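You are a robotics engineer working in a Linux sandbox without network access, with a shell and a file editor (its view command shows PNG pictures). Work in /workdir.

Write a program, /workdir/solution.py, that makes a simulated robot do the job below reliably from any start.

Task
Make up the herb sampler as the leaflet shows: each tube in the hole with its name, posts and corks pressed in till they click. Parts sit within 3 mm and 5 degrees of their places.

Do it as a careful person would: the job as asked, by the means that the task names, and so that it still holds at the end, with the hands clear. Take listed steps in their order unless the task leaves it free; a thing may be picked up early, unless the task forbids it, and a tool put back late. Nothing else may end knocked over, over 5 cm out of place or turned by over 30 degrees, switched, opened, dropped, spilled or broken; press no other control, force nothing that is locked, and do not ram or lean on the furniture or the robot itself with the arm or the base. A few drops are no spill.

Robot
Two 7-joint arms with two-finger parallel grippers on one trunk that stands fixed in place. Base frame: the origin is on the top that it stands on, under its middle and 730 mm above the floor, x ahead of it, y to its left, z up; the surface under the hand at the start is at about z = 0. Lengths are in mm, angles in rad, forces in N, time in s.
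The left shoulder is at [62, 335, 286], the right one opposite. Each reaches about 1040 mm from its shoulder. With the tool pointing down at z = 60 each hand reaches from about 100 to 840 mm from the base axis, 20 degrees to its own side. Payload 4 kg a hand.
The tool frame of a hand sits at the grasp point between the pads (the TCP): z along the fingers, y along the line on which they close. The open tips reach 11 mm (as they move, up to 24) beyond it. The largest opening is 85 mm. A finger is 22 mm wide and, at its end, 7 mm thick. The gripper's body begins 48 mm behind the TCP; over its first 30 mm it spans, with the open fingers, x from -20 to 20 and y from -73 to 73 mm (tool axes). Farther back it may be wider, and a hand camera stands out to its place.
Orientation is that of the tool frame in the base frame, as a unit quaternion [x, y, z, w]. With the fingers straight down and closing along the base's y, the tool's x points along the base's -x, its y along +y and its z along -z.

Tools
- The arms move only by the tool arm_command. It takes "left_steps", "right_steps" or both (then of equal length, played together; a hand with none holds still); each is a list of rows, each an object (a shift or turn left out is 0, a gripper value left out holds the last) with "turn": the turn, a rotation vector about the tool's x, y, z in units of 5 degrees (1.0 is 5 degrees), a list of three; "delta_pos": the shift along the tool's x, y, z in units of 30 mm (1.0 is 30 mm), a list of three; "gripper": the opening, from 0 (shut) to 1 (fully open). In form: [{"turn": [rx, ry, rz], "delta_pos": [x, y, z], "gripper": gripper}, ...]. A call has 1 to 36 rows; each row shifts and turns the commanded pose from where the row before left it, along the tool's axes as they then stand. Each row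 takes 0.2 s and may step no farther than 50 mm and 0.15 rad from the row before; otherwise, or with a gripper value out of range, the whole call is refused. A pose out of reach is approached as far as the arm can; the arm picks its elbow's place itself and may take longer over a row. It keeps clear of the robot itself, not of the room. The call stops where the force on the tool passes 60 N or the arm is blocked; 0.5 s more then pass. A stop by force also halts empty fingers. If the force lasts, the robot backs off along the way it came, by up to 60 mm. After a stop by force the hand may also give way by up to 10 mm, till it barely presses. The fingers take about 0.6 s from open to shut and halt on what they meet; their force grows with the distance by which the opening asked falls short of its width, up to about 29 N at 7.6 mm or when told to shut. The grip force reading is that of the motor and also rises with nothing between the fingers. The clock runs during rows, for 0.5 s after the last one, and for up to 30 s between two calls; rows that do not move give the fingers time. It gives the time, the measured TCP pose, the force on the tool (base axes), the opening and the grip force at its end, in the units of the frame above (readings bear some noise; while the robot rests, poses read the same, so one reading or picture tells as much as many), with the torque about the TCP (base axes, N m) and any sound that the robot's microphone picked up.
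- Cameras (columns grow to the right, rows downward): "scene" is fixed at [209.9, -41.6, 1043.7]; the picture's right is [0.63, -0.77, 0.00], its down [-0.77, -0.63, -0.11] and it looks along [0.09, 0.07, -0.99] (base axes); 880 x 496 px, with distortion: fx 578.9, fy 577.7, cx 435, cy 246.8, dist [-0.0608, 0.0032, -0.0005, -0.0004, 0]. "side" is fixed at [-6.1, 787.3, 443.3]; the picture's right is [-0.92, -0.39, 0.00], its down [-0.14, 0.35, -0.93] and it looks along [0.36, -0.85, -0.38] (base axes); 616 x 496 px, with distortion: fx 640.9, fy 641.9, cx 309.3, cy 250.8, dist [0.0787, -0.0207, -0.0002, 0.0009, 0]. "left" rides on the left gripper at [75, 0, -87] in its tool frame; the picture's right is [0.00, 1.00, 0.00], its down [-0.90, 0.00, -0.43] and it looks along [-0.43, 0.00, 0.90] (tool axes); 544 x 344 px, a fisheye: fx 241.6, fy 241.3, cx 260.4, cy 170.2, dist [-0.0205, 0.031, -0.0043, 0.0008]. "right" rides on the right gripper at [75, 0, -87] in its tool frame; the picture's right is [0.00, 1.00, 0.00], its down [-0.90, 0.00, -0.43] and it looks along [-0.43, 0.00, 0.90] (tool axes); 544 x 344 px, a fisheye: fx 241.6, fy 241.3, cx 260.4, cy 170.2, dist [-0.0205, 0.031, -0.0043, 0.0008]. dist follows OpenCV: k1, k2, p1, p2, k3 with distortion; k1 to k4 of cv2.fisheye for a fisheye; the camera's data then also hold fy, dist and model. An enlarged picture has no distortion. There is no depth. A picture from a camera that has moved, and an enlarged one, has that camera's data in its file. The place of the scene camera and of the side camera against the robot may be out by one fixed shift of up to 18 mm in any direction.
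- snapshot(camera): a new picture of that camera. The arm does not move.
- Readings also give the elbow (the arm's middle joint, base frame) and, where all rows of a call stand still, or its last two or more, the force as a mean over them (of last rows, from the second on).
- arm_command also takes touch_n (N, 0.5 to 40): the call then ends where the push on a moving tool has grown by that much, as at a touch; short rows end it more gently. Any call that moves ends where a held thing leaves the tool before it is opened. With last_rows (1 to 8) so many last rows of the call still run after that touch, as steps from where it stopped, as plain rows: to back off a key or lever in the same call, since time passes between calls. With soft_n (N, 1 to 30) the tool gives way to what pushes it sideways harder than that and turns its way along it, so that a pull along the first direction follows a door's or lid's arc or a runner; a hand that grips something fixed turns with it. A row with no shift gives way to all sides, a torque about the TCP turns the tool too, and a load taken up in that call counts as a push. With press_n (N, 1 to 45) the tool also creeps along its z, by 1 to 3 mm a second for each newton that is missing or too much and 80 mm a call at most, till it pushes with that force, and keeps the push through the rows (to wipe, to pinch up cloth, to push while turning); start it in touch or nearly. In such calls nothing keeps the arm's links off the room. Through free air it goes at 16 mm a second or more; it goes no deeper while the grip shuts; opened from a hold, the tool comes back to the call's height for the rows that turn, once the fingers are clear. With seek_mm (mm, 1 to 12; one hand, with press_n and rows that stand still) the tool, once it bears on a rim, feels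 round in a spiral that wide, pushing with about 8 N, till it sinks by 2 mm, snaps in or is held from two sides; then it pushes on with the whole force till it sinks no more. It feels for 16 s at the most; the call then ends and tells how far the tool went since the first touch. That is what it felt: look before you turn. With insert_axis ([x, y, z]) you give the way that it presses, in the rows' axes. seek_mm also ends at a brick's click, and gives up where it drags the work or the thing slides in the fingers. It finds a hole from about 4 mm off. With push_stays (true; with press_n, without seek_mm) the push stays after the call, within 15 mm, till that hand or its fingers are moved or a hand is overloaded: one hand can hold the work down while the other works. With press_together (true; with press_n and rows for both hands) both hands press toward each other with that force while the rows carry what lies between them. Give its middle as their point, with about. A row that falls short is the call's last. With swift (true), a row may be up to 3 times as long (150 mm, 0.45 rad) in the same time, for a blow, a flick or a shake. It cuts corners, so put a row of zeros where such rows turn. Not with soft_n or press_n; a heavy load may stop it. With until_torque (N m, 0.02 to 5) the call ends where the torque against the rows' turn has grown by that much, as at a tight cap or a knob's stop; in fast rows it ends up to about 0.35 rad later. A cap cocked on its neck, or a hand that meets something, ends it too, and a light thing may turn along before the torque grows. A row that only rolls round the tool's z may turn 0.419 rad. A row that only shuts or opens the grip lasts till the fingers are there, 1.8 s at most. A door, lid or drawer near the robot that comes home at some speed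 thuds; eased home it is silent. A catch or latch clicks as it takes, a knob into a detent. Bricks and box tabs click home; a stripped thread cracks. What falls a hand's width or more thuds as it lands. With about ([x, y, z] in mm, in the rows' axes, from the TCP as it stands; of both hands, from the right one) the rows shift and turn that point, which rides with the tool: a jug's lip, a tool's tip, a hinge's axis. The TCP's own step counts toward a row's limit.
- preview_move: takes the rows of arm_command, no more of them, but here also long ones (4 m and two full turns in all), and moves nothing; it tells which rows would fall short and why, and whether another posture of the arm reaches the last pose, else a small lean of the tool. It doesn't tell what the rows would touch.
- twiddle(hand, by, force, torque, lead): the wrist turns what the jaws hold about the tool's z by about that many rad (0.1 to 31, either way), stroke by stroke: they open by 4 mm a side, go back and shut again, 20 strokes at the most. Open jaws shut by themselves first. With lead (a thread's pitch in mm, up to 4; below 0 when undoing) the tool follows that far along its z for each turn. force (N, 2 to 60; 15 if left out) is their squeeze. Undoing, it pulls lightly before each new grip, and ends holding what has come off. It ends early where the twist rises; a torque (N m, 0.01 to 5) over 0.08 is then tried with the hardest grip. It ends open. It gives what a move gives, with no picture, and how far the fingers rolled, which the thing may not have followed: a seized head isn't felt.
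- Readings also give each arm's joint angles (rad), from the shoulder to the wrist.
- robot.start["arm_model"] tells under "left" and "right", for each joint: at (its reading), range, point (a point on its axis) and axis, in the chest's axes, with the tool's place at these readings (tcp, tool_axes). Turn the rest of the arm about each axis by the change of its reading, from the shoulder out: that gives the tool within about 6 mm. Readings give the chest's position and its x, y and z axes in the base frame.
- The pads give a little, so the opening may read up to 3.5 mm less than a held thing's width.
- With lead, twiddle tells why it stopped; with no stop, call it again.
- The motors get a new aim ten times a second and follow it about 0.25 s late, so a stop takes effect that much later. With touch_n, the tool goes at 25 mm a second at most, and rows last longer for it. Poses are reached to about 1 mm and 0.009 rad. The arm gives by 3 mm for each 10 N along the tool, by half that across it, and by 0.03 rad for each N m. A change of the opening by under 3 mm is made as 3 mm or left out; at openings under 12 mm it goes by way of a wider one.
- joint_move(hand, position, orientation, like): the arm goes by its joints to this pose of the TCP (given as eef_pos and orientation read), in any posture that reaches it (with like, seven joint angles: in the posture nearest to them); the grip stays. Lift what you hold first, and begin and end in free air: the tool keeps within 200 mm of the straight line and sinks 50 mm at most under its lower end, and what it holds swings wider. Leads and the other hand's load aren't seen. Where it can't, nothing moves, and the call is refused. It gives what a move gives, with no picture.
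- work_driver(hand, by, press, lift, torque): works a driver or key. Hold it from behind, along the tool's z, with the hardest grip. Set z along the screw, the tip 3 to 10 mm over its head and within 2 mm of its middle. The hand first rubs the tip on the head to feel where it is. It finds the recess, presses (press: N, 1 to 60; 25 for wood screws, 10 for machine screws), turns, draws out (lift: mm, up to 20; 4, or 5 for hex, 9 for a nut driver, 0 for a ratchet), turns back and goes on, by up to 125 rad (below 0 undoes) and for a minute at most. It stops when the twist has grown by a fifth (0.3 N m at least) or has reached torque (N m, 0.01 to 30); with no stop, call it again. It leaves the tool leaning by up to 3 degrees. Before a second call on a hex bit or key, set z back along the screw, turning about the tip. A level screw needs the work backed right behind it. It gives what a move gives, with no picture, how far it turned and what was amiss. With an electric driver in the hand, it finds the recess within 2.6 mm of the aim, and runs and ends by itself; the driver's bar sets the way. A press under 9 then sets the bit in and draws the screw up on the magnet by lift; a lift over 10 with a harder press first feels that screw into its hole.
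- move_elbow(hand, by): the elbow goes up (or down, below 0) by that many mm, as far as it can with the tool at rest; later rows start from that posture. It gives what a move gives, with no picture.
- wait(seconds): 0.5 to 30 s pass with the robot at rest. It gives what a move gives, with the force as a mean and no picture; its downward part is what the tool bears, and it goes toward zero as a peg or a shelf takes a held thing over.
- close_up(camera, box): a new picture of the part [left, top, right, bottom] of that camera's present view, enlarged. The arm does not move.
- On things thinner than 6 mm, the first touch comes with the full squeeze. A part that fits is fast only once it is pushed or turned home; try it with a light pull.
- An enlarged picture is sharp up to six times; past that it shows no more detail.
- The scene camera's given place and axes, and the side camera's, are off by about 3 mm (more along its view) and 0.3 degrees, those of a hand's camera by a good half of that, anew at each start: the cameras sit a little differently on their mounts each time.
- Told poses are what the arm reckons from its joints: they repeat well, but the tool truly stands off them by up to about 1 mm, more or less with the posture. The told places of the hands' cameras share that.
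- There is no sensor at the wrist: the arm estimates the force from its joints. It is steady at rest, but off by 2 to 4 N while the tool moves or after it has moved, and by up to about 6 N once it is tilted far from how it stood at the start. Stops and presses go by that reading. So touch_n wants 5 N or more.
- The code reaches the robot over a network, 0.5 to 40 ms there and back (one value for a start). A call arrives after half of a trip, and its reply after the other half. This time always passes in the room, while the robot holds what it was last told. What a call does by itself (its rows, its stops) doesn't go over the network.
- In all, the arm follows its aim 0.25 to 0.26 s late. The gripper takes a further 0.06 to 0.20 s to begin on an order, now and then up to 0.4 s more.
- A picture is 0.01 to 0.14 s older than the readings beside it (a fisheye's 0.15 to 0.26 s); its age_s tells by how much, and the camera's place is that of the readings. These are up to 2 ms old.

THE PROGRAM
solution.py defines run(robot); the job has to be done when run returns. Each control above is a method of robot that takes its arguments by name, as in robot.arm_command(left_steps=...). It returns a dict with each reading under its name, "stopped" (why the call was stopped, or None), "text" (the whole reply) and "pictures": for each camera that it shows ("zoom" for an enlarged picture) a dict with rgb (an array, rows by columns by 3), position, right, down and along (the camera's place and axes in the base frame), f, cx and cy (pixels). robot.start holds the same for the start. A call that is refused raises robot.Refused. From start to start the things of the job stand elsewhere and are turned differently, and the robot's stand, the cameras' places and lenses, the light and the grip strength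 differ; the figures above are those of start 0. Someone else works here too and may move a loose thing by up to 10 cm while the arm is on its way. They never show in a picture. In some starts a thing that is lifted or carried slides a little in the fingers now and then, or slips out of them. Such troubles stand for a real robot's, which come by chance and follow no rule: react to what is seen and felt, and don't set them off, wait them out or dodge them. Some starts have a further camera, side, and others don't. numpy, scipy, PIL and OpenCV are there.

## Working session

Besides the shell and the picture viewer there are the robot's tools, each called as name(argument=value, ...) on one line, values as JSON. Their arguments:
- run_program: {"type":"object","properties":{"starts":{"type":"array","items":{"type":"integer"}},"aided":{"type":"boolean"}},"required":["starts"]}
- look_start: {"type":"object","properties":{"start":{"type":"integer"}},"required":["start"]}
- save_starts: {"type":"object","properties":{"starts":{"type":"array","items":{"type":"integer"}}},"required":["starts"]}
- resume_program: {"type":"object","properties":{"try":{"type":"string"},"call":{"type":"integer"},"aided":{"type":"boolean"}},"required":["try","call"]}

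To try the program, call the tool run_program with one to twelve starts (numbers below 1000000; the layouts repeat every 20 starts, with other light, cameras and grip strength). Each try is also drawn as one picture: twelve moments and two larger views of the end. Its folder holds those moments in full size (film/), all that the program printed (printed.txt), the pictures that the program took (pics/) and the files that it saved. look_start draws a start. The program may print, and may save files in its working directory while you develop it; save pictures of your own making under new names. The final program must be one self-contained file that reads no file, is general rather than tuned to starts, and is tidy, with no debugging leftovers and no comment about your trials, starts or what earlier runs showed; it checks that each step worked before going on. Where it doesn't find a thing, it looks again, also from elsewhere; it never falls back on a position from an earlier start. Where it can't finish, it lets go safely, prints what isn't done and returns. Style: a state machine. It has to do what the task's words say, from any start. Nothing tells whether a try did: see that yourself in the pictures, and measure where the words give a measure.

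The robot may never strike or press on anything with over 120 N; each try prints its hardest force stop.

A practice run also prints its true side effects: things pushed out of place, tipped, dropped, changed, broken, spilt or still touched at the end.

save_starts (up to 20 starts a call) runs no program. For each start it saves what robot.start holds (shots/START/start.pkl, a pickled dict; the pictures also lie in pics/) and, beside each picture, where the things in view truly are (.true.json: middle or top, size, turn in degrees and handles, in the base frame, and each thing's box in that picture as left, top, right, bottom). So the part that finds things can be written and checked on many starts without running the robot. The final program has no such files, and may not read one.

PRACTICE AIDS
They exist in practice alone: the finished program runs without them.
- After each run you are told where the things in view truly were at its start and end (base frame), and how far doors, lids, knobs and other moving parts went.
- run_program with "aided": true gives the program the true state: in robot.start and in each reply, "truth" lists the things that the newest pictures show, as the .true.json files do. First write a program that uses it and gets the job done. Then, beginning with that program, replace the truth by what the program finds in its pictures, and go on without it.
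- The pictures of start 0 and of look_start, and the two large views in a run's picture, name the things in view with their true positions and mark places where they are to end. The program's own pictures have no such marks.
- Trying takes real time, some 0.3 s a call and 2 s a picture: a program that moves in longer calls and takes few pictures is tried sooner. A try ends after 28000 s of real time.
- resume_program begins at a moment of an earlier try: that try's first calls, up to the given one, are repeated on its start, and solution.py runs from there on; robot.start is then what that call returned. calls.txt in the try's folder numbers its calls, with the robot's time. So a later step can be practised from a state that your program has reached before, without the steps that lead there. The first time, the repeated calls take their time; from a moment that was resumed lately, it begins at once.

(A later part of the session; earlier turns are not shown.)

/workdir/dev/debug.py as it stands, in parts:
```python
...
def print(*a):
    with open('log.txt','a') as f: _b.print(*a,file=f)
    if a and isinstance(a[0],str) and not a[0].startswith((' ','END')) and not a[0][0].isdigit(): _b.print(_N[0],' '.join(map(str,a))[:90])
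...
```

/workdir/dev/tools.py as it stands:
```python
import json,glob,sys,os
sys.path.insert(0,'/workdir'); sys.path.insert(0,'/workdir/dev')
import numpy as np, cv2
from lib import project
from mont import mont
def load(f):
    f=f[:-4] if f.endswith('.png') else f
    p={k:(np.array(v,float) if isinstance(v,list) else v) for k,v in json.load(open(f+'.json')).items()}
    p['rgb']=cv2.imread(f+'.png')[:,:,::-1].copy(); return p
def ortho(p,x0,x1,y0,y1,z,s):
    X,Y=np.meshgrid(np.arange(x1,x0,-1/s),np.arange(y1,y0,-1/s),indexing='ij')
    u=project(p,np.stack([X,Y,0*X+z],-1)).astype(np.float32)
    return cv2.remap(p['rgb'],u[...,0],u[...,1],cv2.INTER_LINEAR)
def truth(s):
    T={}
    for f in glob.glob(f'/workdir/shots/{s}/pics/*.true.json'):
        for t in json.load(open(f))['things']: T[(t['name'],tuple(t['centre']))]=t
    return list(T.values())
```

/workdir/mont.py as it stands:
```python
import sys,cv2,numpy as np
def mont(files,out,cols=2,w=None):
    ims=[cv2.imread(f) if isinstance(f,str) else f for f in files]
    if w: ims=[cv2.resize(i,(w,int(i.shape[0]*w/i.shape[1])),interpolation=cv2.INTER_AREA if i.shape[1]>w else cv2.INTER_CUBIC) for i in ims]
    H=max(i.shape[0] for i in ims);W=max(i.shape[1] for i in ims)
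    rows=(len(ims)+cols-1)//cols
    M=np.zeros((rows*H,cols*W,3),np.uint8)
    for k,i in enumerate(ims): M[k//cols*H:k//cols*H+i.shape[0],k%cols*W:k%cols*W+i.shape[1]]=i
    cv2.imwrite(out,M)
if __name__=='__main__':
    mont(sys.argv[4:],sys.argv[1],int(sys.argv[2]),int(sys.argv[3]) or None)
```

```bash
cd /workdir; cat src/f_job.py
```

```text
# ---------------------------------------------------------------- the job

# The least scores that count: of a part from afar and from close by, of one in the rack that
# is expected there and of one that isn't, and of the rack itself.
FOUND, CONFIRMED, STILL_SEATED, NEWLY_SEATED, RACK_FOUND = 0.46, 0.4, 0.33, 0.45, 0.52
MOST_TROUBLES, MOST_ROUNDS = 30, 150
POKES = [0 * X] + [radius * heading(yaw) for radius, step in ((1.2, 90), (2.4, 45))
                   for yaw in range(0, 360, step)]


class Job:
    """The state machine. Each state is a method that returns the next state.

    set_up -> survey -> calibrate -> choose -> approach -> grasp -> carry -> insert -> press
    and back to choose, till nothing is left: -> finish. A part that needs another grasp goes
    carry -> set_down -> choose, one that is missing choose -> search, and any trouble
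    recover -> survey.
    """

    def __init__(self, robot):
        self.robot, self.room = robot, Room()
        self.room.arms = [Arm(robot, name, self.room) for name in ('left', 'right')]
        self.planner = Planner(self.room)
        self.arm = self.room.arms[0]
        self.scene_fix, self.palettes = Pose(), {}
        self.plan = self.placing = self.part = self.origin = None
        self.doubts = []        # things that were not there on a closer look
        self.lenience = 0.0     # how much lower a score will do, once the search has failed
        self.hint = None        # where a missing part is likely to be
        self.searched = self.inspected = self.grasped = False
        self.troubles = self.rounds = self.looks = self.misses = 0

    def run(self):
        state = self.set_up
        while state and self.troubles < MOST_TROUBLES + 3:
            try:
                state = state()
            except (Trouble, self.robot.Refused) as trouble:
                print(f'{state.__name__}: {trouble}')
                if isinstance(trouble, Dropped):
                    self.hint = trouble.thing.pose.p
                self.troubles += 1
                state = self.recover if self.troubles < MOST_TROUBLES else self.finish
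        for shape, seats in SEATS.items():
            left = len(seats) - sum(thing.done for thing in self.room.all(shape))
            if left:
                print(f'Not done: {left} of {len(seats)} {shape.name}s not in place.')

    # -- helpers

    def use(self, arm):
        """Go on with an arm while the other one stands aside."""
        if arm is not self.arm:
            self.arm.park()
        self.arm = arm
        return arm

    def park_both(self):
        for arm in sorted(self.room.arms, key=lambda arm: arm is not self.arm):
            arm.park()

    def scene_pictures(self):
        self.park_both()
        picture = self.robot.snapshot(camera='scene')['pictures']['scene']
        return picture, overview(self.robot, View(picture))

    def missing(self, shape):
        held = sum(arm.load is not None and arm.load.shape is shape for arm in self.room.arms)
        return len(SEATS[shape]) - len(self.room.all(shape)) - held

    def due(self):
        """The parts whose turn it is."""
        for shape in SEATS:
            things = [thing for thing in self.room.all(shape)
                      if not thing.done and self.room.free_seats(shape, thing)]
            if things or shape in (POST, RAIL) and self.missing(shape):
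                return things
        return []

    def take_stock(self, view, camera, area, lying_tubes):
        """Add the missing parts that a picture shows in an area."""
        room, found = self.room, []
        for shape in (RAIL, TUBE, POST, CORK):
            if self.missing(shape):
                others = [thing for thing in room.things if (shape, thing.shape) != (TUBE, CUP)]
                templates = TEMPLATES[shape][:None if lying_tubes or shape is not TUBE else 1]
                for thing in candidates(view, room, templates, area, max(1.2, shape.size / 55),
                                        self.missing(shape) + 5, others):
                    thing = self.palettes[camera].judged(view, thing)
                    thing.score -= 0.12 * sum(doubt.shape is shape and
                                              norm(doubt.pose.p - thing.pose.p) < 12
                                              for doubt in self.doubts)
                    found.append(thing)
            if shape is not POST:
                for thing in sorted(found, key=lambda thing: -thing.score):
                    others = [other for other in room.things
                              if (thing.shape, other.shape) != (TUBE, CUP)]
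                    if (thing.score > FOUND - self.lenience + 0.2 * (shape is RAIL) and self.missing(thing.shape)
                            and not explained(view, thing, others)):
                        room.things.append(thing)
                found = []

    def name_tubes(self):
        """Pair the tubes that aren't in place with the labels of their colours."""
        placed = {tube.seat for tube in self.room.all(TUBE) if tube.done}
        herbs = [number for number in range(len(TUBE_HOLES)) if number not in placed]
        tubes = [tube for tube in self.room.all(TUBE) + [self.arm.load]
                 if tube and tube.shape is TUBE and not tube.done]
        if tubes:
            for i, j in zip(*linear_sum_assignment([tube.hues[herbs] ** 2 for tube in tubes])):
                tubes[i].herb = herbs[j]

    def recognise(self, view, thing):
        """The part that a close look shows at or near where a thing was thought to be."""
        shape = thing.shape
        turn = min(4, 150 / shape.size)
        ways = freedoms([2.5 * X, 2.5 * Y, 0.4 * UP], [turn * UP])
        guesses = [fit([view], thing, ways, 6)]
        if thing.seat is None and (shape is CORK or guesses[0].score < 0.6):
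            others = [other for other in self.room.things
                      if other is not thing and other.shape is not CUP]
            guesses += candidates(view, self.room, TEMPLATES[shape], around(thing.pose.p, 22),
                                  max(0.8, shape.size / 80), 2, others)
        ways = freedoms([X, Y, 0.4 * UP], [0.5 * turn * UP])
        return best_of(self.palettes[self.arm.name].judged(view, fit([view], guess, ways, 2))
                       for guess in guesses)

    def held(self):
        return self.arm.load.at(self.arm.pose @ self.arm.load.pose)

    def measure_load(self):
        """See how the part sits in the fingers: it may have slid down or swung round."""
        arm = self.arm
        view = arm.look([self.held(), self.held().at(self.held().pose.moved(-20 * UP))], 12)
        held, (x, y, z) = self.held(), arm.pose.R.T
        turn = min(3, 120 / held.shape.size)

        def tried(pose, size):
            ways = freedoms([size * x, 0.4 * y, size * z], [size * turn * y, 0.3 * x, 0.3 * z])
            return fit([view], held.at(pose), ways, 3 * size)
        stayed = tried(held.pose, 1)
        poses = [held.pose.moved(-slide * UP) for slide in (0, 7, 14, 21, 28)]
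        if stayed.score < FOUND:
            poses += [pose.moved(0, np.radians(k * turn) * y)
                      for pose in poses[:3] for k in (-12, -6, 6, 12)]
        slid = best_of(tried(pose, 2.5) for pose in poses)
        seen = tried(slid.pose, 1) if slid.score > stayed.score + 0.04 else stayed
        if held.shape in (TUBE, CORK):
            grip = arm.pose.world(fingertip(arm.opening) * UP)
            seen = seen.at(steadied(held.pose, seen.pose, grip, view.pose.p))
        if seen.score > 0.35:
            arm.load = seen.at(arm.pose.inverse() @ seen.pose)

    def aim(self):
        """Where the held part has to go, as the camera of its hand sees the rack."""
        room, held, number = self.room, self.held(), self.placing.seat
        base = rack_seen(self.arm.look(room.rack(), 8), room, 5, [held])
        if base.score < RACK_FOUND:
            raise Trouble('the rack is not where it was')
        turn = base.pose.R @ room.base.pose.R.T
        room.move_rack(base.pose)
        place = room.seat(held.shape, number).p
        if held.shape is CORK:
            place = self.tube_mouth(number) + (CORK.top - HANDLING[CORK].sink + 0.5) * UP
        return Pose(place, turn @ self.placing.target.R)

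    def tube_mouth(self, number):
        """A tube has some play in the rack: see where its mouth is."""
        tube = next(tube for tube in self.room.all(TUBE) if tube.seat == number)
        hiding = balls_of([self.held()] + [part for part in self.room.rack()[1:] if part is not tube])
        view = self.arm.look([Thing(CORK, tube.pose.moved(z * UP)) for z in (28, 48)], 8)
        swings = [np.r_[v, np.cross(UP, v) / TUBE.top] for v in (X, Y)]
        seen = fit([view], tube, np.vstack([freedoms([0.5 * X, 0.5 * Y, 0.4 * UP]), swings]), 4, hiding)
        if seen.score < 0.3:
            raise Trouble('the tube for the cork is not in sight')
        return seen.pose.world(TUBE.top * UP)

    def check_seat(self, shape, number):
        """Bring what is believed of a seat into line with a close look at it."""
        room, arm = self.room, self.arm
        part = next((thing for thing in room.all(shape) if thing.seat == number), None)
        if not (shape in (RAIL, TUBE) if part else
                self.missing(shape) and number in room.free_seats(shape)):
            return
        seated = Thing(shape, room.seat(shape, number), seat=number)
        view = arm.look([seated], 16)
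        hiding = balls_of(thing for thing in room.rack() if thing is not part and
                          (thing.shape is not TUBE or thing.seat != number or shape is RAIL))
        turn = min(1.5, 100 / shape.size)
        ways = freedoms([1.2 * X, 1.2 * Y, 2 * UP], [turn * X, turn * Y])
        home, *high = (fit([view], seated.at(seated.pose.moved(lift * UP)), ways, 5, hiding)
                       for lift in (0, 6, 12))
        seen = self.palettes[arm.name].judged(view, best_of(
            [replace(home, score=home.score + 0.03)] + high))
        if part:
            room.things.remove(part)
        if seen.score > (STILL_SEATED if part else NEWLY_SEATED):
            sits = seen.pose.p[2] - seated.pose.p[2] < 3
            herb = shape is TUBE and (part.herb if part else np.argmin(seen.hues))
            room.things.append(replace(seen, pose=seated.pose if sits else seen.pose, herb=herb,
                                       done=sits and (shape is RAIL or shape is TUBE and herb == number)))

    def let_go(self, pose, seat=None, done=False):
        """Open the hand, note where the part now is, and rise clear of it."""
        arm = self.arm
        self.part, arm.load = replace(arm.load, pose=pose, seat=seat, done=done), None
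        self.room.things.append(self.part)
        arm.grip(HANDLING[self.part.shape].width + WIDE_GAP)
        arm.rise(50)
        self.part.done |= seat is not None and self.heard_click()

    def heard_click(self):
        clicked, self.room.clicked = self.room.clicked, False
        return clicked

    # -- states

    def set_up(self):
        """Find the board with its cups and rings, the leaflet and the base."""
        room, pictures = self.room, self.scene_pictures()
        board = find_board(*map(View, pictures))
        if not board or board.score < FOUND:
            raise Trouble('the board is not in sight')
        self.scene_fix = Pose((BOARD.top - board.pose.p[2]) * UP)
        lens, whole = (View(picture, self.scene_fix) for picture in pictures)
        room.board = board = board.at(self.scene_fix @ board.pose)
        base = best_of(candidates(whole, room, TEMPLATES[BASE], WORK_AREA, 2.5, 3))
        leaflet = find_leaflet(lens, board)
        if not base or base.score < RACK_FOUND:
            raise Trouble('the base is not in sight')
        room.base = max((base, base.at(base.pose @ Pose(R=leaning(180)))),
                        key=lambda turned: np.ptp(Palette(whole, turned).labels))
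        room.things = [room.base] + [leaflet] * bool(leaflet) + [
            Thing(shape, board.pose @ Pose([*place, BOARD.top + shape.top]))
            for shape, places in ((CUP, CUP_PLACES), (RING, RING_PLACES)) for place in places]
        self.palettes['scene'] = Palette(whole, room.base)
        self.take_stock(whole, 'scene', WORK_AREA, False)
        return self.calibrate

    def survey(self):
        """Find the rack and the loose parts anew."""
        room = self.room
        whole = View(self.scene_pictures()[1], self.scene_fix)
        base = find_rack(whole, room, 130)
        if base.score > RACK_FOUND:
            room.move_rack(base.pose)
        before = [thing for thing in room.things if thing.shape in SEATS and thing.seat is None]
        room.things = [thing for thing in room.things if thing not in before]
        self.take_stock(whole, 'scene', WORK_AREA, True)
        for new, old in itertools.product(room.all(POST), before):
            if old.shape is POST and new.seat is None and norm(new.pose.p - old.pose.p) < 20:
                new.pose, new.top_known = same_way_up(new.pose, old.pose), old.top_known
        self.searched = self.inspected = False
        return self.calibrate

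    def calibrate(self):
        """Learn from views of the base how each hand's camera sits, and from the board how far
        the scene camera is out."""
        room = self.room
        for arm in [arm for arm in room.arms if arm.name not in self.palettes]:
            self.use(arm)
            arm.mount_error, tools, sightings = Pose(), [], []
            for yaw in (0, np.copysign(90, arm.rest[1]), 180):
                arm.travel(Pose(room.base.pose.p + [30, 0, 160], tool_axes(yaw)), FULL_OPENING)
                view = arm.look([room.base], 30)
                base = find_rack(view, room, 36)
                base = fit([view], base, freedoms(4 * np.eye(3), 0.3 * np.eye(3)), 8)
                if base.score < 0.6:
                    raise Trouble('the base is not where it was')
                tools.append(arm.pose)
                sightings.append(base.pose)
            arm.mount_error = mount_error(tools, sightings)
            bases = [tool @ arm.mount_error @ tool.inverse() @ seen
                     for tool, seen in zip(tools, sightings)]
            if max(norm(base.p - bases[-1].p) for base in bases) > 2.5:
                raise Trouble('the base moved while it was measured')
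            view, board = arm.look(), room.board
            for reach in (24, 5):
                board = fit([view], board, freedoms([reach / 2 * X, reach / 2 * Y], [0.3 * UP]), reach)
            shift = Pose(board.pose.p - room.board.pose.p)
            self.scene_fix, room.board = shift @ self.scene_fix, board
            for thing in room.things:
                thing.pose = shift @ thing.pose
            room.move_rack(Pose([*bases[-1].p[:2], room.base.pose.p[2]],
                                leaning(azimuth(bases[-1].R[:, 0]))))
            self.palettes[arm.name] = Palette(arm.look([room.base]), room.base)
        return self.choose

    def choose(self):
        """Pick the next part, the hand and the grasp."""
        room = self.room
        self.name_tubes()
        self.rounds += 1
        if self.rounds > MOST_ROUNDS:
            return self.finish
        if self.arm.load:
            return self.carry
        due, missing = self.due(), any(map(self.missing, SEATS))
        new_stage = not due or self.part and self.part.shape is not due[0].shape
        if not self.inspected and (new_stage or missing and not self.searched):
            return self.inspect
        if missing and not self.searched:
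            return self.search
        if not due and missing and self.lenience < 0.14:
            self.lenience, self.doubts = self.lenience + 0.05, []
            return self.survey
        if not due:
            return self.finish
        for self.part in due:
            if self.part.shape in (POST, CORK) and self.part.seat is not None and (
                    self.part.pose.axis[2] > 0):
                return self.press
        self.plan = self.planner.best_grasp(due) or self.planner.clearing(due)
        if not self.plan:
            self.doubts += due
            raise Trouble(f'there is no way to grasp a {due[0].shape.name}')
        self.looks = self.misses = 0
        return self.approach

    def inspect(self):
        """See from the side whether the parts in the rack sit right, and whether a missing one
        has come to lie in its seat."""
        room, arm = self.room, self.arm
        if self.grasped:
            tools = [Pose(room.base.pose.world(80 * UP), room.base.pose.R @ tool_axes(yaw, -15)) @
                     Pose([25, 0, -135]) for yaw in (90, -90)]
            arm.travel(tools[np.argmin(arm.costs(tools, FULL_OPENING))], FULL_OPENING)
            base = rack_seen(arm.look(room.rack()), room, 5)
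            if base.score < RACK_FOUND:
                raise Trouble('the rack is not where it was')
            room.move_rack(base.pose)
            for shape, seats in SEATS.items():
                for number in range(len(seats)):
                    self.check_seat(shape, number)
        self.inspected = True
        return self.choose

    def search(self):
        """Look for missing parts with the hands' cameras, the likeliest places first."""
        room = self.room
        if self.hint is None:
            self.hint = room.board.pose.world([260 if self.missing(TUBE) else -260, 0, 0])
        middles = room.board.pose.world(list(itertools.product((-400, -140, 120, 380), (70, -130), [0])))
        for middle in sorted([self.hint, *middles], key=lambda p: norm((p - self.hint)[:2])):
            arm = self.use(min(room.arms, key=lambda arm: norm(arm.rest - middle)))
            tool = arm.pick_yaw(np.r_[middle[:2], 300])
            arm.travel(tool @ Pose(-25 * X), FULL_OPENING)
            frame = Thing(Plate('area', (260, 260, 40)), Pose([*middle[:2], 20]))
            self.take_stock(arm.look([frame]), arm.name, around(middle, 135), True)
            if not any(map(self.missing, SEATS)):
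                break
        self.hint, self.searched = None, True
        return self.choose

    def approach(self):
        """Hover over the part, measure it, and plan the grasp again."""
        arm, thing = self.use(self.plan.arm), self.plan.thing
        arm.travel(self.plan.back(HOVER), self.plan.opening)
        view = arm.look([thing], 28)
        seen = self.recognise(view, thing)
        if seen.score < CONFIRMED - self.lenience:
            self.doubts.append(thing)
            self.hint, thing.seat = thing.pose.p, None
            raise Trouble(f'the {thing.shape.name} is not where it was')
        thing.pose = same_way_up(seen.pose, thing.pose) if thing.shape is POST else seen.pose
        thing.hues = seen.hues
        self.name_tubes()
        self.plan = self.planner.best_grasp([thing])
        if not self.plan:
            return self.choose
        self.looks += 1
        gap, angle = self.plan.arm.pose.apart(self.plan.back(HOVER))
        return self.grasp if self.looks > 2 or gap < 40 and angle < 35 else self.approach

    def grasp(self):
        """Go in along the fingers, shut them and lift the part."""
        plan = self.plan
        arm, handling = self.use(plan.arm), HANDLING[plan.thing.shape]
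        self.grasped, self.inspected, self.room.clicked = True, False, False
        arm.travel(plan.back(HOVER), plan.opening)
        arm.move(plan.back(32))
        if arm.feel(plan.tool, 10, 4) and norm(arm.pose.p - plan.tool.p) > 2.5:
            arm.shunned.append(plan.tool)
            arm.move(plan.back(HOVER))
            raise Trouble(f'the fingers met something on the way to the {plan.thing.shape.name}')
        tool = arm.pose
        arm.grip(0)
        if not -4.5 < arm.opening - handling.width < 3:
            self.doubts.append(plan.thing)
            arm.grip(plan.opening)
            arm.move(plan.back(HOVER))
            raise Trouble(f'the fingers did not get hold of the {plan.thing.shape.name}')
        place = tool.local(plan.thing.pose.p) * [1, 0, 1]
        swing = rotation(rotation_vector(tool.R.T @ plan.tool.R) * Y)
        arm.load = replace(plan.load, pose=Pose(place, swing @ plan.load.pose.R), seat=None)
        arm.load_width = arm.opening
        self.room.things.remove(plan.thing)
        self.origin = self.held().pose
        arm.rise(45)
        if plan.thing.shape is POST and plan.thing.seat is not None and rack_seen(
                arm.look(self.room.rack()), self.room, 5, [self.held()]).score < 0.3:
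            arm.feel(tool, 8, 2)
            self.let_go(self.room.seat(POST, plan.thing.seat), plan.thing.seat, True)
            raise Trouble('the post is fast after all: the base came up with it')
        return self.carry

    def carry(self):
        """Bring the part to above where it goes, and see how it sits in the fingers."""
        arm = self.arm
        self.placing = (self.planner.best_placing(arm, self.misses > 3) or
                        Placing(0, self.origin, None))
        tool = self.placing.target @ arm.load.pose.inverse()
        above, beside = (40, 0) if self.placing.seat is None else HANDLING[arm.load.shape].outlook
        arm.travel(tool.moved(above * UP + np.copysign(beside, tool.R[0, 1]) * tool.R[:, 1]))
        before = arm.load.pose
        self.measure_load()
        if max(before.apart(arm.load.pose)) > 6:
            return self.choose
        return self.set_down if self.placing.seat is None else self.insert

    def set_down(self):
        """Put the part on a free spot, to take it anew."""
        arm = self.arm
        tool = self.placing.target @ arm.load.pose.inverse()
        arm.move(tool.moved(12 * UP))
        arm.feel(tool.moved(-0.5 * UP), 7, 1.5)
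        self.let_go(self.placing.target)
        return self.choose

    def insert(self):
        """Lower the part into its seat; where it lands on the rim, try a little to the side."""
        arm, shape, number = self.arm, self.arm.load.shape, self.placing.seat
        handling = HANDLING[shape]
        home = self.aim() @ arm.load.pose.inverse()
        arm.move(home.moved((handling.sink + 18) * UP))
        for offset in POKES[:1 + 4 * self.misses]:
            aimed = home.moved(offset)
            for height in (9, 3):
                arm.move(aimed.moved((handling.sink + height) * UP))
            short = arm.push(aimed, handling.push)
            if self.room.clicked or -4 < short < handling.slack:
                self.let_go(self.room.seat(shape, number), number, shape in (RAIL, TUBE))
                return self.choose
            arm.move(aimed.moved((handling.sink + 9) * UP))
            if short < 0:
                break
        self.misses += 1
        return self.choose

    def press(self):
        """Press a post or a cork with the shut fingers till it clicks. A post that won't click
        stands upside down."""
        arm, part = self.arm, self.part
        place = part.pose.p + (part.shape.top + fingertip(0)) * UP
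        tool = arm.pick_yaw(place + 20 * UP).moved(-20 * UP)
        arm.travel(tool.moved(25 * UP), 0)
        for force in (24,) if part.shape is POST else (26, 36):
            arm.move(tool.moved(8 * UP))
            there = arm.push(tool, force) > -5
            if self.room.clicked or not there:
                break
        arm.rise(40)
        if there and self.heard_click():
            part.done = True
        elif there and part.shape is POST:
            part.pose, part.top_known = part.pose @ Pose(R=leaning(0, 180)), True
        else:
            self.room.things.remove(part)
            raise Trouble(f'the {part.shape.name} did not click')
        return self.choose

    def recover(self):
        """Get clear of everything and look again."""
        arm = self.arm
        if not arm.load:
            arm.grip(min(arm.opening + WIDE_GAP, FULL_OPENING))
        if arm.pose.p[2] < 200:
            arm.rise(60)
        return self.survey if self.room.base else self.set_up

    def finish(self):
        """Put back what a hand still holds, and take the hands away."""
        arm = self.arm
        if arm.load:
            if self.troubles <= MOST_TROUBLES:
                arm.travel((self.origin @ arm.load.pose.inverse()).moved(45 * UP))
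            arm.feel(arm.pose.moved(-arm.pose.p[2] * UP), 8, 3)
            self.let_go(self.held().pose)
        self.park_both()
        return None


def run(robot):
    Job(robot).run()
```

```bash
cd /workdir; cat dev/debug.py dev/vv.sh dev/ed.py dev/inject.py; ls runs | tail -12
```

```text
# ======== development only
import time as _time, traceback as _tb, pickle as _pk
import builtins as _b
def print(*a):
    with open('log.txt','a') as f: _b.print(*a,file=f)
    if a and isinstance(a[0],str) and not a[0].startswith((' ','END')) and not a[0][0].isdigit(): _b.print(_N[0],' '.join(map(str,a))[:90])
np.set_printoptions(precision=2,suppress=True,linewidth=200)
def _d(t):
    if t is None: return 'None'
    a=t.pose.axis; return '%s %s tilt %.1f az %.0f sc %.2f'%(t.shape.name,t.pose.p.round(1),np.degrees(np.arccos(np.clip(a[2],-1,1))),azimuth(a if isinstance(t.shape,Turned) else t.pose.R[:,0]),t.score)
def _p(p): return '%s (%.0f,%.0f)'%(p.p.round(1),*tool_angles(p.R))
_N=[0]; _T=[0.]; _K=[0]
class _Spy:
    def __init__(s,r): s._r=r; s.start=r.start; s.Refused=r.Refused
    def __getattr__(s,n):
        f=getattr(s._r,n)
        def g(**k):
            _N[0]+=1
            try: r=f(**k)
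            except s._r.Refused as e: print('      refused',n,str(e)[:150]); raise
            _T[0]=r.get('t',_T[0])
            if n in('joint_move',): print('      ',n)
            if r.get('stopped') and 'as much as was asked' not in r['stopped']: print('      STOP',r['stopped'][:200])
            for l in r.get('text','').splitlines():
                if n not in('preview_move','snapshot','close_up') and not l.startswith(('t:','stopped','left_','right_','chest','left joints','right joints','hardest press','stops so far')) and not(n=='move_elbow' and 'out of reach' in l) and not l.startswith(('zzz',)): print('      ',l[:90])
            if 'left_elbow' in r:
                with open('arms.txt','a') as fh: _b.print(_N[0],n,len(k.get('left_steps',k.get('right_steps',[]))),*[x for h in('left','right') for q in('_eef_pos','_orientation','_elbow','_joint angles') for x in r[h+q]],file=fh)
            if 'touch_n' in k: print('       F',r['left_ft_force' if 'left_steps' in k else 'right_ft_force'])
            return r
        return g
def _shot(view,things,tag):
    im=np.ascontiguousarray(view.rgb[:,:,::-1]).copy()
    for t in things:
        P,T,w=t.outline(view.pose.p,max(1.5,t.shape.size/30)); ok=view.shows(P)
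        for u in view.project(P[ok]): cv2.circle(im,(int(u[0]*16),int(u[1]*16)),14,(255,0,0),-1,cv2.LINE_AA,4)
    _K[0]+=1; cv2.putText(im,'%d %s %s'%(_N[0],tag,' '.join('%.2f'%t.score for t in things[:3])),(4,18),0,.6,(0,255,0),2)
    cv2.imwrite('v%03d_%s.jpg'%(_K[0],tag),im)
def _ser(t): return t and dict(shape=t.shape.name,p=t.pose.p,R=t.pose.R,score=t.score,hues=t.hues,herb=t.herb,top_known=t.top_known,seat=t.seat,done=t.done)
def _dump(job,view,tag,**k):
    pal={n:(p.wood,p.labels) for n,p in job.palettes.items()}
    pic=dict(view.picture); pic['rgb']=cv2.imencode('.png',view.rgb)[1]
    _pk.dump(dict(picture=pic,pose=(view.pose.p,view.pose.R),blockers=view.blockers,things=[_ser(t) for t in job.room.things],board=_ser(job.room.board),pal=pal,arm=job.arm.name,tool=(job.arm.pose.p,job.arm.pose.R),call=_N[0],**k),open('d%03d_%s.pkl'%(_K[0],tag),'wb'))
def _wrap(cls,name,after=None,before=None):
    f=getattr(cls,name)
    def g(self,*a,**k):
        if before: before(self,*a,**k)
        r=f(self,*a,**k)
        if after: after(self,r,*a,**k)
        return r
    g.__name__=name; setattr(cls,name,g)
for _n in 'set_up survey calibrate choose search approach grasp carry set_down insert press inspect recover finish'.split():
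    if hasattr(Job,_n): _wrap(Job,_n,before=lambda s,n=_n:print('%d t%.0f c%.0f %s'%(_N[0],_T[0],_time.process_time(),n.upper())))
_V=[None]
_wrap(Arm,'look',after=lambda s,r,*a,**k:_V.__setitem__(0,r))
_wrap(Job,'take_stock',after=lambda s,r,v,*a:([print('   ',_d(t),'' if t.hues is None else t.hues.round()) for t in s.room.things if t.shape in SEATS and t.seat is None],_shot(v,[t for t in s.room.things],'stock'),_dump(s,v,'stock',args=a)))
_wrap(Job,'calibrate',after=lambda s,r:print('    fix',s.scene_fix.p,[a.mount_error.p for a in s.room.arms],_d(s.room.base),_d(s.room.board)))
_wrap(Planner,'best_grasp',after=lambda s,r,*a:print('    plan',r and '%.1f %s %s open %.0f %s herb %s'%(r.cost,r.arm.name,_p(r.tool),r.opening,_d(r.thing),r.thing.herb)))
_wrap(Planner,'best_placing',after=lambda s,r,a,*_:print('    placing',r and '%.1f seat %s %s'%(r.cost,r.seat,_p(r.target@a.load.pose.inverse()))))
_wrap(Job,'recognise',after=lambda s,r,v,t:(print('    seen',_d(r),'moved',(r.pose.p-t.pose.p).round(1),'' if r.hues is None else r.hues.round()),_shot(v,[r],'seen'),_dump(s,v,'seen',index=s.room.things.index(t),result=_ser(r))))
_L=[None]
_wrap(Job,'measure_load',before=lambda s:_L.__setitem__(0,s.arm.load),after=lambda s,r:(print('    load w%.1f'%s.arm.opening,(s.arm.load.pose.p-_L[0].pose.p).round(2),np.degrees(rotation_vector(s.arm.load.pose.R@_L[0].pose.R.T)).round(1),'sc %.2f'%s.arm.load.score,'KEPT' if s.arm.load is _L[0] else ''),_shot(_V[0],[s.held()],'load'),_dump(s,_V[0],'load',before=_ser(_L[0]),result=_ser(s.arm.load))))
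_rs=rack_seen
def rack_seen(view,room,reach,others=(),change=Pose()):
    r=_rs(view,room,reach,others,change)
    if others: print('    rack',(r.pose.p-room.base.pose.p).round(2),'%.2f deg sc %.2f'%(r.pose.apart(room.base.pose)[1],r.score)); _shot(view,[r],'rack')
    return r
_fit=fit; _F=[None]
def fit(*a,**k): _F[0]=_fit(*a,**k); return _F[0]
_wrap(Job,'tube_mouth',after=lambda s,r,n:(print('    mouth',(r-s.room.seat(TUBE,n).world(TUBE.top*UP)).round(2),'sc %.2f'%_F[0].score),_shot(_V[0],[_F[0]],'mouth'),_dump(s,_V[0],'mouth',result=_ser(_F[0]),held=_ser(s.held()))))
_B=[None]
_wrap(Arm,'feel',before=lambda s,g,*a:_B.__setitem__(0,s.pose.p-g.p),after=lambda s,r,g,f,st:print('    feel %dN from %s to %s %s'%(f,_B[0].round(2),(s.pose.p-g.p).round(2),'TOUCH' if r else '')))
def _seat(s,r,sh,n):
    if not _F[0]: return
    t=next((t for t in s.room.all(sh) if t.seat==n),None)
    print('    seat',n,sh.name,t and ('%.2f'%t.score,t.done,t.herb,(t.pose.p-s.room.seat(sh,n).p).round(1))); _shot(_V[0],[t or _F[0]],'seat'); _dump(s,_V[0],'seat',result=_ser(t),shape=sh.name,number=n)
_wrap(Job,'check_seat',before=lambda s,*a:_F.__setitem__(0,None),after=_seat)
MOST_TROUBLES=7
def run(robot):
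    try: Job(_Spy(robot)).run()
    except Exception as e: print(' '+_tb.format_exc()); print('CRASH',repr(e)[:100])
    print('END calls',_N[0],'t',_T[0])
#!/bin/bash
# montage of the overlay pictures of a run: vv.sh RUN GLOB [cols] [width]
cd /workdir/runs/$1; python3 /workdir/mont.py /workdir/pics/a.png ${3:-4} ${4:-420} $(ls v*.jpg | grep -E "$2" | head -${P:-16})
def sub(f,a,b):
    f='/workdir/src/'+f; s=open(f).read(); assert s.count(a)==1,(f,a,s.count(a)); open(f,'w').write(s.replace(a,b))

# ---- fault injection
_RNG=[None]; _TODO={}; _ARM=[None]
_carry=Job.carry
def carry(s):
    if _RNG[0] is None:
        _RNG[0]=np.random.default_rng(int(s.robot.start['pictures']['scene']['rgb'].sum()))
        _TODO.update({sh:int(_RNG[0].integers(0,n)) for sh,n in INJECT})
    sh=s.arm.load.shape
    if sh in _TODO:
        _TODO[sh]-=1
        if _TODO[sh]==-1: _ARM[0]=_RNG[0].uniform(.05,1)
    return _carry(s)
Job.carry=carry
_follow=Arm.follow
def follow(s,path,opening=None):
    if _ARM[0] is not None and s.load and len(path)>2:
        k=max(1,int(_ARM[0]*len(path))); _ARM[0]=None
        rows=s.rows(in_steps([s.pose]+path))[:36]; k=max(0,min(k,len(rows))-4); rows[k]['gripper']=(s.opening+12)/85; lost,s.load=s.load,None
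        s.command(rows[:k+5]); print('INJECT drop',lost.shape.name,(s.pose@lost.pose).p.round()); s.grip(0)
        raise Dropped(lost.at(s.pose@lost.pose))
    return _follow(s,path,opening)
Arm.follow=follow
MOST_TROUBLES=14
032_start117
032_start118
032_start119
033_start136
033_start201
033_start208
033_start213
034_start43
034_start54
035_start43
035_start54
035_start59
```

```bash
cd /workdir/runs/035_start59; ls | head -5; ls | wc -l; grep -n "INSPECT" log.txt | head -20; awk '/^107[0-9] .*INSPECT/,/^1260/' log.txt | grep -v "^    \(cork\|tube\|post\|rail\)" | cut -c1-140 | head -90
```

```text
arms.txt
calls.txt
d001_stock.pkl
d002_stock.pkl
d003_seen.pkl
300
17:68 t75 c20 INSPECT
89:187 t224 c61 INSPECT
289:429 t563 c109 INSPECT
317:470 t590 c125 INSPECT
347:504 t641 c128 INSPECT
376:545 t668 c146 INSPECT
465:639 t779 c179 INSPECT
549:719 t872 c217 INSPECT
691:891 t1108 c265 INSPECT
732:969 t1170 c280 INSPECT
804:1075 t1278 c311 INSPECT
870:1180 t1381 c336 INSPECT
881:1206 t1405 c345 INSPECT
892:1231 t1427 c355 INSPECT
903:1256 t1449 c364 INSPECT
914:1281 t1471 c374 INSPECT
925:1306 t1493 c383 INSPECT
1075 t1278 c311 INSPECT
    seat 0 rail ('0.57', True, False, array([0., 0., 0.]))
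    seat 0 tube ('0.52', True, 0, array([0., 0., 0.]))
    seat 1 tube ('0.57', True, 1, array([0., 0., 0.]))
    seat 2 tube ('0.59', True, 2, array([0., 0., 0.]))
    seat 3 tube None
    seat 4 tube ('0.60', True, 4, array([0., 0., 0.]))
1093 t1301 c311 CHOOSE
1093 t1301 c311 SEARCH
1142 t1355 c325 CHOOSE
    plan 1.7 right [ 360.2 -297.2   45.4] (-45,15) open 42 cork [ 357.  -293.9   23. ] tilt 0.0 az 0 sc 0.76 herb None
1142 t1355 c326 APPROACH
    seen cork [ 356.4 -292.9   22.6] tilt 0.0 az 0 sc 0.75 moved [-0.5  1.1 -0.4] 
    plan 1.6 right [ 359.7 -296.1   45. ] (-45,15) open 42 cork [ 356.4 -292.9   22.6] tilt 0.0 az 0 sc 0.76 herb None
1149 t1365 c327 GRASP
       F [-1.4, -0.1, -1.9]
    feel 10N from [ 5.53 -6.58 30.35] to [ 0.53  0.42 -0.05] 
1158 t1375 c327 CARRY
    placing 1.2 seat 2 [272.8  35.4 158.9] (-40,14)
INJECT drop cork [ 358. -293.  182.]
carry: a cork slipped out of the fingers
1161 t1377 c327 RECOVER
1162 t1378 c327 SURVEY
1180 t1381 c336 CALIBRATE
    fix [10.95 -1.95 -2.98] [array([ 1.96, -0.16, -2.23]), array([-0.22,  1.65,  0.27])] base [270.   38.8  21. ] tilt 0.0 az -90 sc 0.93 bo
1180 t1381 c336 CHOOSE
1180 t1381 c336 INSPECT
inspect: the rack is not where it was
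1186 t1397 c336 RECOVER
1187 t1399 c336 SURVEY
1206 t1405 c345 CALIBRATE
    fix [10.95 -1.95 -2.98] [array([ 1.96, -0.16, -2.23]), array([-0.22,  1.65,  0.27])] base [270.   38.8  21. ] tilt 0.0 az -90 sc 0.93 bo
1206 t1405 c345 CHOOSE
1206 t1405 c345 INSPECT
inspect: the rack is not where it was
1211 t1420 c346 RECOVER
1212 t1421 c346 SURVEY
1231 t1427 c355 CALIBRATE
    fix [10.95 -1.95 -2.98] [array([ 1.96, -0.16, -2.23]), array([-0.22,  1.65,  0.27])] base [270.   38.8  21. ] tilt 0.0 az -90 sc 0.93 bo
1231 t1427 c355 CHOOSE
1231 t1427 c355 INSPECT
inspect: the rack is not where it was
1236 t1442 c355 RECOVER
1237 t1443 c355 SURVEY
1256 t1449 c364 CALIBRATE
    fix [10.95 -1.95 -2.98] [array([ 1.96, -0.16, -2.23]), array([-0.22,  1.65,  0.27])] base [270.   38.8  21. ] tilt 0.0 az -90 sc 0.93 bo
1256 t1449 c364 CHOOSE
1256 t1449 c364 INSPECT
inspect: the rack is not where it was
1261 t1464 c365 RECOVER
1262 t1465 c365 SURVEY
1281 t1471 c374 CALIBRATE
    fix [10.95 -1.95 -2.98] [array([ 1.96, -0.16, -2.23]), array([-0.22,  1.65,  0.27])] base [270.   38.8  21. ] tilt 0.0 az -90 sc 0.93 bo
1281 t1471 c374 CHOOSE
1281 t1471 c374 INSPECT
inspect: the rack is not where it was
1286 t1486 c374 RECOVER
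1287 t1487 c374 SURVEY
1306 t1493 c383 CALIBRATE
    fix [10.95 -1.95 -2.98] [array([ 1.96, -0.16, -2.23]), array([-0.22,  1.65,  0.27])] base [270.   38.8  21. ] tilt 0.0 az -90 sc 0.93 bo
1306 t1493 c383 CHOOSE
1306 t1493 c383 INSPECT
inspect: the rack is not where it was
1311 t1508 c383 FINISH
Not done: 1 of 5 tubes not in place.
Not done: 4 of 5 corks not in place.
END calls 1315 t 1514.2
```

```bash
cd /workdir/runs/035_start59; ls pics | grep -E "^(1076|1077|1078|1079|108|118|120|121)" | head -40; sed -n '1074,1082p;1180,1187p' calls.txt | cut -c1-200; cat ../../dev/rp.py
```

```text
1079_zoom.json
1079_zoom.png
1083_zoom.json
1083_zoom.png
1088_zoom.json
1088_zoom.png
1181_zoom.json
1181_zoom.png
1187_zoom.json
1187_zoom.png
1206_zoom.json
1206_zoom.png
1074 1278.1 s close_up
1075 1278.2 s close_up
1076 1286.9 s preview_move
1077 1291.6 s arm_command
1078 1292.3 s arm_command
1079 1293.3 s arm_command
1080 1294.3 s wait
1081 1294.3 s close_up
1082 1295.4 s wait
1180 1381.9 s close_up
1181 1390.4 s preview_move
1182 1394.3 s arm_command
1183 1395.1 s move_elbow
1184 1396.0 s arm_command
1185 1397.1 s wait
1186 1397.1 s close_up
1187 1398.6 s arm_command
exec(open('/workdir/dev/dv.py').read())
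SH={s.name:s for s in(BOARD,BASE,RAIL,LEAFLET,POST,CORK,TUBE,CUP,RING)}
def th(d): return d and Thing(SH[d['shape']],Pose(d['p'],d['R']),d['score'],d['hues'],d['herb'],d['top_known'],d['seat'],d['done'])
class D:
    def __init__(s,f):
        s.f=f.split('runs/')[-1]; s.d=d=pickle.load(open(f,'rb')); s.tool=Pose(*d['tool']); s._v=None
        s.room=Room(); s.room.things=[th(t) for t in d['things']]; s.room.board=th(d['board']); s.room.base=s.room.things[0]
        s.result=th(d.get('result')); s.pal={}
        for n,(w,l) in d['pal'].items(): p=Palette.__new__(Palette); p.wood,p.labels=w,l; s.pal[n]=p
    @property
    def view(s):
        if s._v is None:
            p=dict(s.d['picture']); p['rgb']=cv2.imdecode(p['rgb'],1); s._v=View(p,Pose(),s.d['blockers']); s._v.pose=Pose(*s.d['pose'])
        return s._v
def dumps(runs,tag):
    for f in sorted(glob.glob(f'/workdir/runs/{runs}/d*_{tag}.pkl')): yield D(f)
```

```bash
cd /workdir/runs/035_start59; python3 /workdir/mont.py /workdir/pics/a.png 2 700 pics/1079_zoom.png pics/1187_zoom.png pics/1206_zoom.png  $(ls pics/*zoom.png | tail -1); ls pics | tail -8; cat pics/1187_zoom.json | head -c 600; ls d*.pkl | tail -12; cat /workdir/dev/dv.py
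```

```text
970_zoom.json
970_zoom.png
983_zoom.json
983_zoom.png
985_zoom.json
985_zoom.png
987_zoom.json
987_zoom.png
{"position": [226.3, -325.0, 387.9], "right": [0.7058, 0.7084, 0.0037], "down": [0.6392, -0.6391, 0.4278], "along": [0.3055, -0.2995, -0.9039], "f": 392.5, "cx": 275.7, "cy": 422.8, "age_s": 0.236}d142_stock.pkl
d143_stock.pkl
d144_stock.pkl
d145_stock.pkl
d146_stock.pkl
d147_seen.pkl
d148_stock.pkl
d149_stock.pkl
d150_stock.pkl
d151_stock.pkl
d152_stock.pkl
d153_stock.pkl
import sys,glob,time,json,os,pickle
sys.path.insert(0,'/workdir'); sys.path.insert(0,'/workdir/dev')
from tools import load,truth,mont
for f in sorted(glob.glob('/workdir/src/[a-z]_*.py')): exec(compile(open(f).read(),f,'exec'))
np.set_printoptions(precision=2,suppress=True,linewidth=200)
def overlay(view,things,s=1,crop=None,step=1.5,blockers=NO_BALLS,col=(255,0,0),im=None):
    if im is None: im=cv2.resize(view.rgb[:,:,::-1],None,fx=s,fy=s,interpolation=cv2.INTER_CUBIC)
    for t in things:
        P,T,w=t.outline(view.pose.p,step); ok=view.shows(P,blockers)
        for u,ww in zip((view.project(P[ok])+.5)*s-.5,w[ok]): cv2.circle(im,(int(u[0]*16),int(u[1]*16)),12,col if ww>.6 else (0,160,0),-1,cv2.LINE_AA,4)
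    if crop:
        u=view.project(things[0].pose.p)*s; r=crop/view.pixel(things[0].pose.p)*s
        im=cv2.getRectSubPix(im,(int(2*r),int(2*r)),(float(u[0]),float(u[1])))
    return im
def desc(t):
    a=t.pose.axis; return '%s %s tilt %.1f az %.1f sc %.2f'%(t.shape.name,t.pose.p,np.degrees(np.arccos(np.clip(a[2],-1,1))),azimuth(a if isinstance(t.shape,Turned) else t.pose.R[:,0]),t.score)
def from_truth(t):
    n=t['name']; c=np.array(t['centre'],float); yaw=t['yaw']
    if 'board' in n: return Thing(BOARD,Pose([*c[:2],5],leaning(90)))
    if 'base' in n: return Thing(BASE,Pose(c,leaning(yaw)))
    if 'rail' in n: return Thing(RAIL,Pose(c,leaning(yaw)))
    if 'leaflet' in n: return Thing(LEAFLET,Pose(c-26*heading(yaw+90),leaning(yaw+90,-62)@leaning(90)))
    if 'tube' in n: return Thing(TUBE,Pose([*c[:2],67.5]))
    if 'post' in n: return Thing(POST,Pose(c,leaning(yaw+90,90)))
    if 'cork' in n: return Thing(CORK,Pose(c,leaning(yaw-90,t['tilt'])))
def data(d):
    D=pickle.load(open(f'/workdir/runs/{d}/data.pkl','rb')); D['things']=[from_truth(t) for t in D['truth']]; return D
def hview(l,err=Pose()):
    T=Pose(*l['tool']); b=carried(hand_balls(l['opening']),*stacked([T]))[0]
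    return View(l['picture'],T@err@T.inverse(),b[norm(b[:,:3]-l['picture']['position'])>45])
I3=np.eye(3)
def calib(D,hand,n=3):
    base=[t for t in D['things'] if t.shape is BASE][0]; T=[];S=[]
    for l in [l for l in D['looks'] if l['tag']=='cal' and l['hand']==hand][:n]:
        v=hview(l); t=fit([v],base,freedoms(4*I3,.3*I3),8); T.append(Pose(*l['tool'])); S.append(t.pose)
    return mount_error(T,S)
def resid(v,t,reach=1.0,step=.7):
    P,T,w=t.outline(v.pose.p,step); ok=v.shows(P); P,T,w=P[ok],T[ok],w[ok]; px=v.pixel(t.pose.p)
    n,o,s=v.edges_near(P,T,reach/px); k=np.argmax(s*np.exp(-(o*px/reach)**2),1); i=np.arange(len(P))
    J=np.stack([((v.project(P+.01*a)-v.project(P))*n).sum(1)*100 for a in t.pose.R.T],1)
    return t.pose.local(P),J,o[i,k],s[i,k]
class FakeRobot:
    def __init__(s,D): s.D=D; s.start={}
    def snapshot(s,camera): return {'pictures':{'scene':s.D['scene']}}
    def close_up(s,camera,box):
        H,W=s.D['scene']['rgb'].shape[:2]
        k=(int((box[0]+box[2])/2//(W/4)),int((box[1]+box[3])/2//(H/4)))
        return {'pictures':{'zoom':s.D['tiles'].get(k) or next(iter(s.D['tiles'].values()))}}
def sdata(d):
    D=pickle.load(open(f'/workdir/runs/{d}/data.pkl','rb')); names=[t['name'] for t in D['truth']]
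    D['truth']+= [t for t in D['truth0'] if t['name'] not in names]
    D['things']=[from_truth(t) for t in D['truth']]; return D
RUNS=sorted(os.path.basename(p) for p in glob.glob('/workdir/runs/017_*'))
```

View /workdir/pics/a.png

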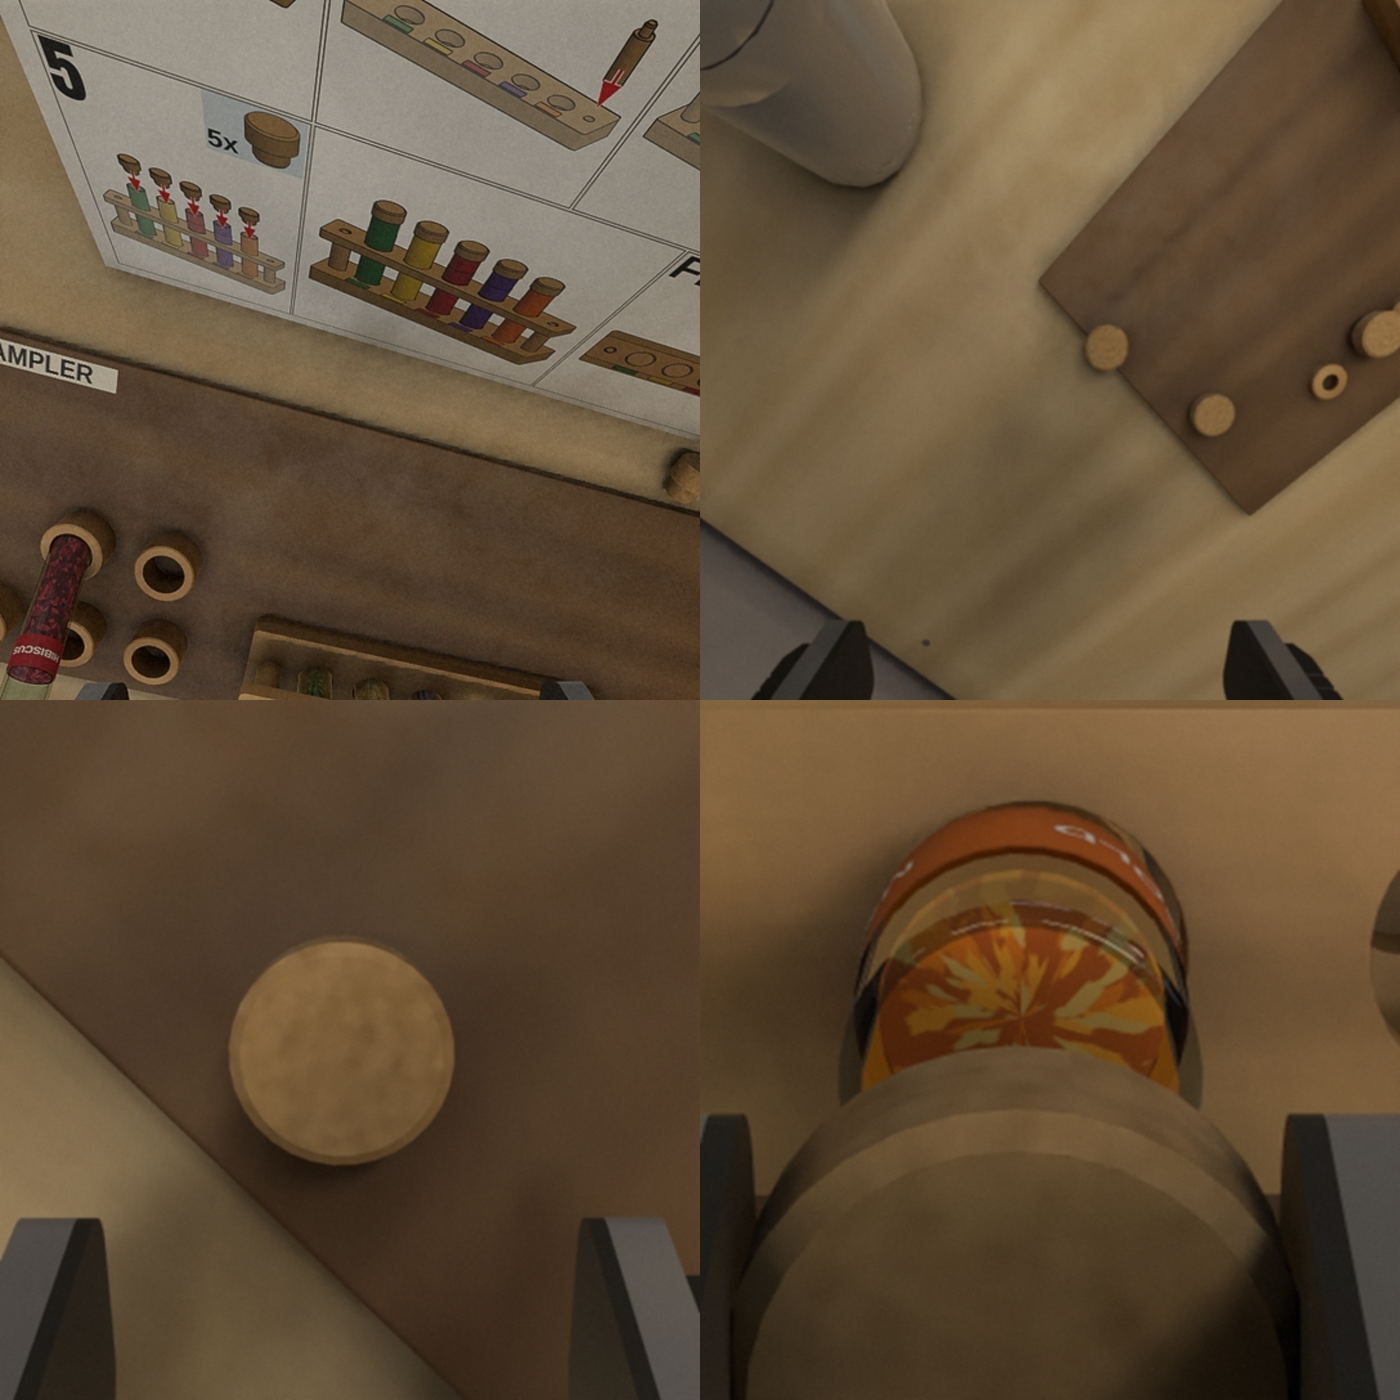

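```bash
cd /workdir/runs/035_start59; python3 - <<'E'
import json,glob
fs=sorted(glob.glob('pics/*.json'),key=lambda f:int(f.split('/')[1].split('_')[0]))
for f in fs[-150:]:
    d=json.load(open(f))
    if d['position'][2]<500 and int(f.split('/')[1].split('_')[0])>1090: print(f,d['position'],d['along'],d['f'])
E
```

```text
pics/1095_zoom.json [446.7, -59.7, 197.8] [0.1255, -0.1293, -0.9837] 1092.6
pics/1100_zoom.json [447.6, -78.6, 192.8] [0.1809, -0.0066, -0.9835] 1082.2
pics/1137_zoom.json [120.5, 37.6, 290.2] [0.6506, 0.009, -0.7593] 421.1
pics/1139_zoom.json [120.5, 37.6, 290.1] [0.6506, 0.0087, -0.7593] 406.0
pics/1141_zoom.json [120.5, 37.6, 290.1] [0.6506, 0.0088, -0.7593] 1109.1
pics/1143_zoom.json [120.5, 37.6, 290.1] [0.6506, 0.0088, -0.7594] 1133.6
pics/1145_zoom.json [120.5, 37.6, 290.1] [0.6506, 0.0088, -0.7593] 1156.7
pics/1147_zoom.json [120.5, 37.6, 290.1] [0.6506, 0.0088, -0.7593] 1131.2
pics/1149_zoom.json [120.5, 37.6, 290.1] [0.6506, 0.0088, -0.7593] 1103.1
pics/1154_zoom.json [427.7, -24.8, 388.3] [0.2153, -0.3801, -0.8996] 404.6
pics/1159_zoom.json [437.3, -57.0, 387.4] [0.212, -0.373, -0.9033] 406.7
pics/1163_zoom.json [218.4, -76.1, 386.2] [0.3773, -0.2135, -0.9011] 404.6
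pics/1169_zoom.json [510.3, 171.7, 385.8] [-0.4187, -0.1103, -0.9015] 451.9
pics/1175_zoom.json [436.0, -315.8, 387.5] [0.2205, -0.3712, -0.902] 404.8
pics/1181_zoom.json [311.4, 161.1, 386.0] [-0.427, -0.002, -0.9042] 517.6
pics/1187_zoom.json [226.3, -325.0, 387.9] [0.3055, -0.2995, -0.9039] 392.5
pics/1195_zoom.json [496.8, 456.2, 387.6] [-0.3041, -0.3013, -0.9037] 390.6
pics/1199_zoom.json [286.6, 461.9, 386.8] [-0.213, -0.3739, -0.9026] 404.4
pics/1206_zoom.json [335.6, -272.2, 207.9] [0.1308, -0.126, -0.9834] 1104.4
pics/1243_zoom.json [123.8, 37.8, 290.6] [0.6468, 0.0042, -0.7626] 412.7
pics/1268_zoom.json [124.7, 37.8, 289.3] [0.6491, 0.0053, -0.7607] 410.4
pics/1293_zoom.json [125.2, 37.8, 290.1] [0.6472, 0.0032, -0.7624] 410.4
pics/1318_zoom.json [124.8, 37.0, 289.2] [0.6523, 0.0084, -0.7579] 409.8
pics/1343_zoom.json [124.9, 37.9, 290.5] [0.6498, 0.0053, -0.76] 410.4
pics/1368_zoom.json [125.2, 36.7, 290.2] [0.6497, 0.0067, -0.7601] 408.0
```

```bash
cd /workdir/runs/035_start59; python3 /workdir/mont.py /workdir/pics/a.png 2 700 pics/1137_zoom.png pics/1243_zoom.png $(ls v*seat.jpg | tail -6 | head -2)
```

```text
(no output)
```

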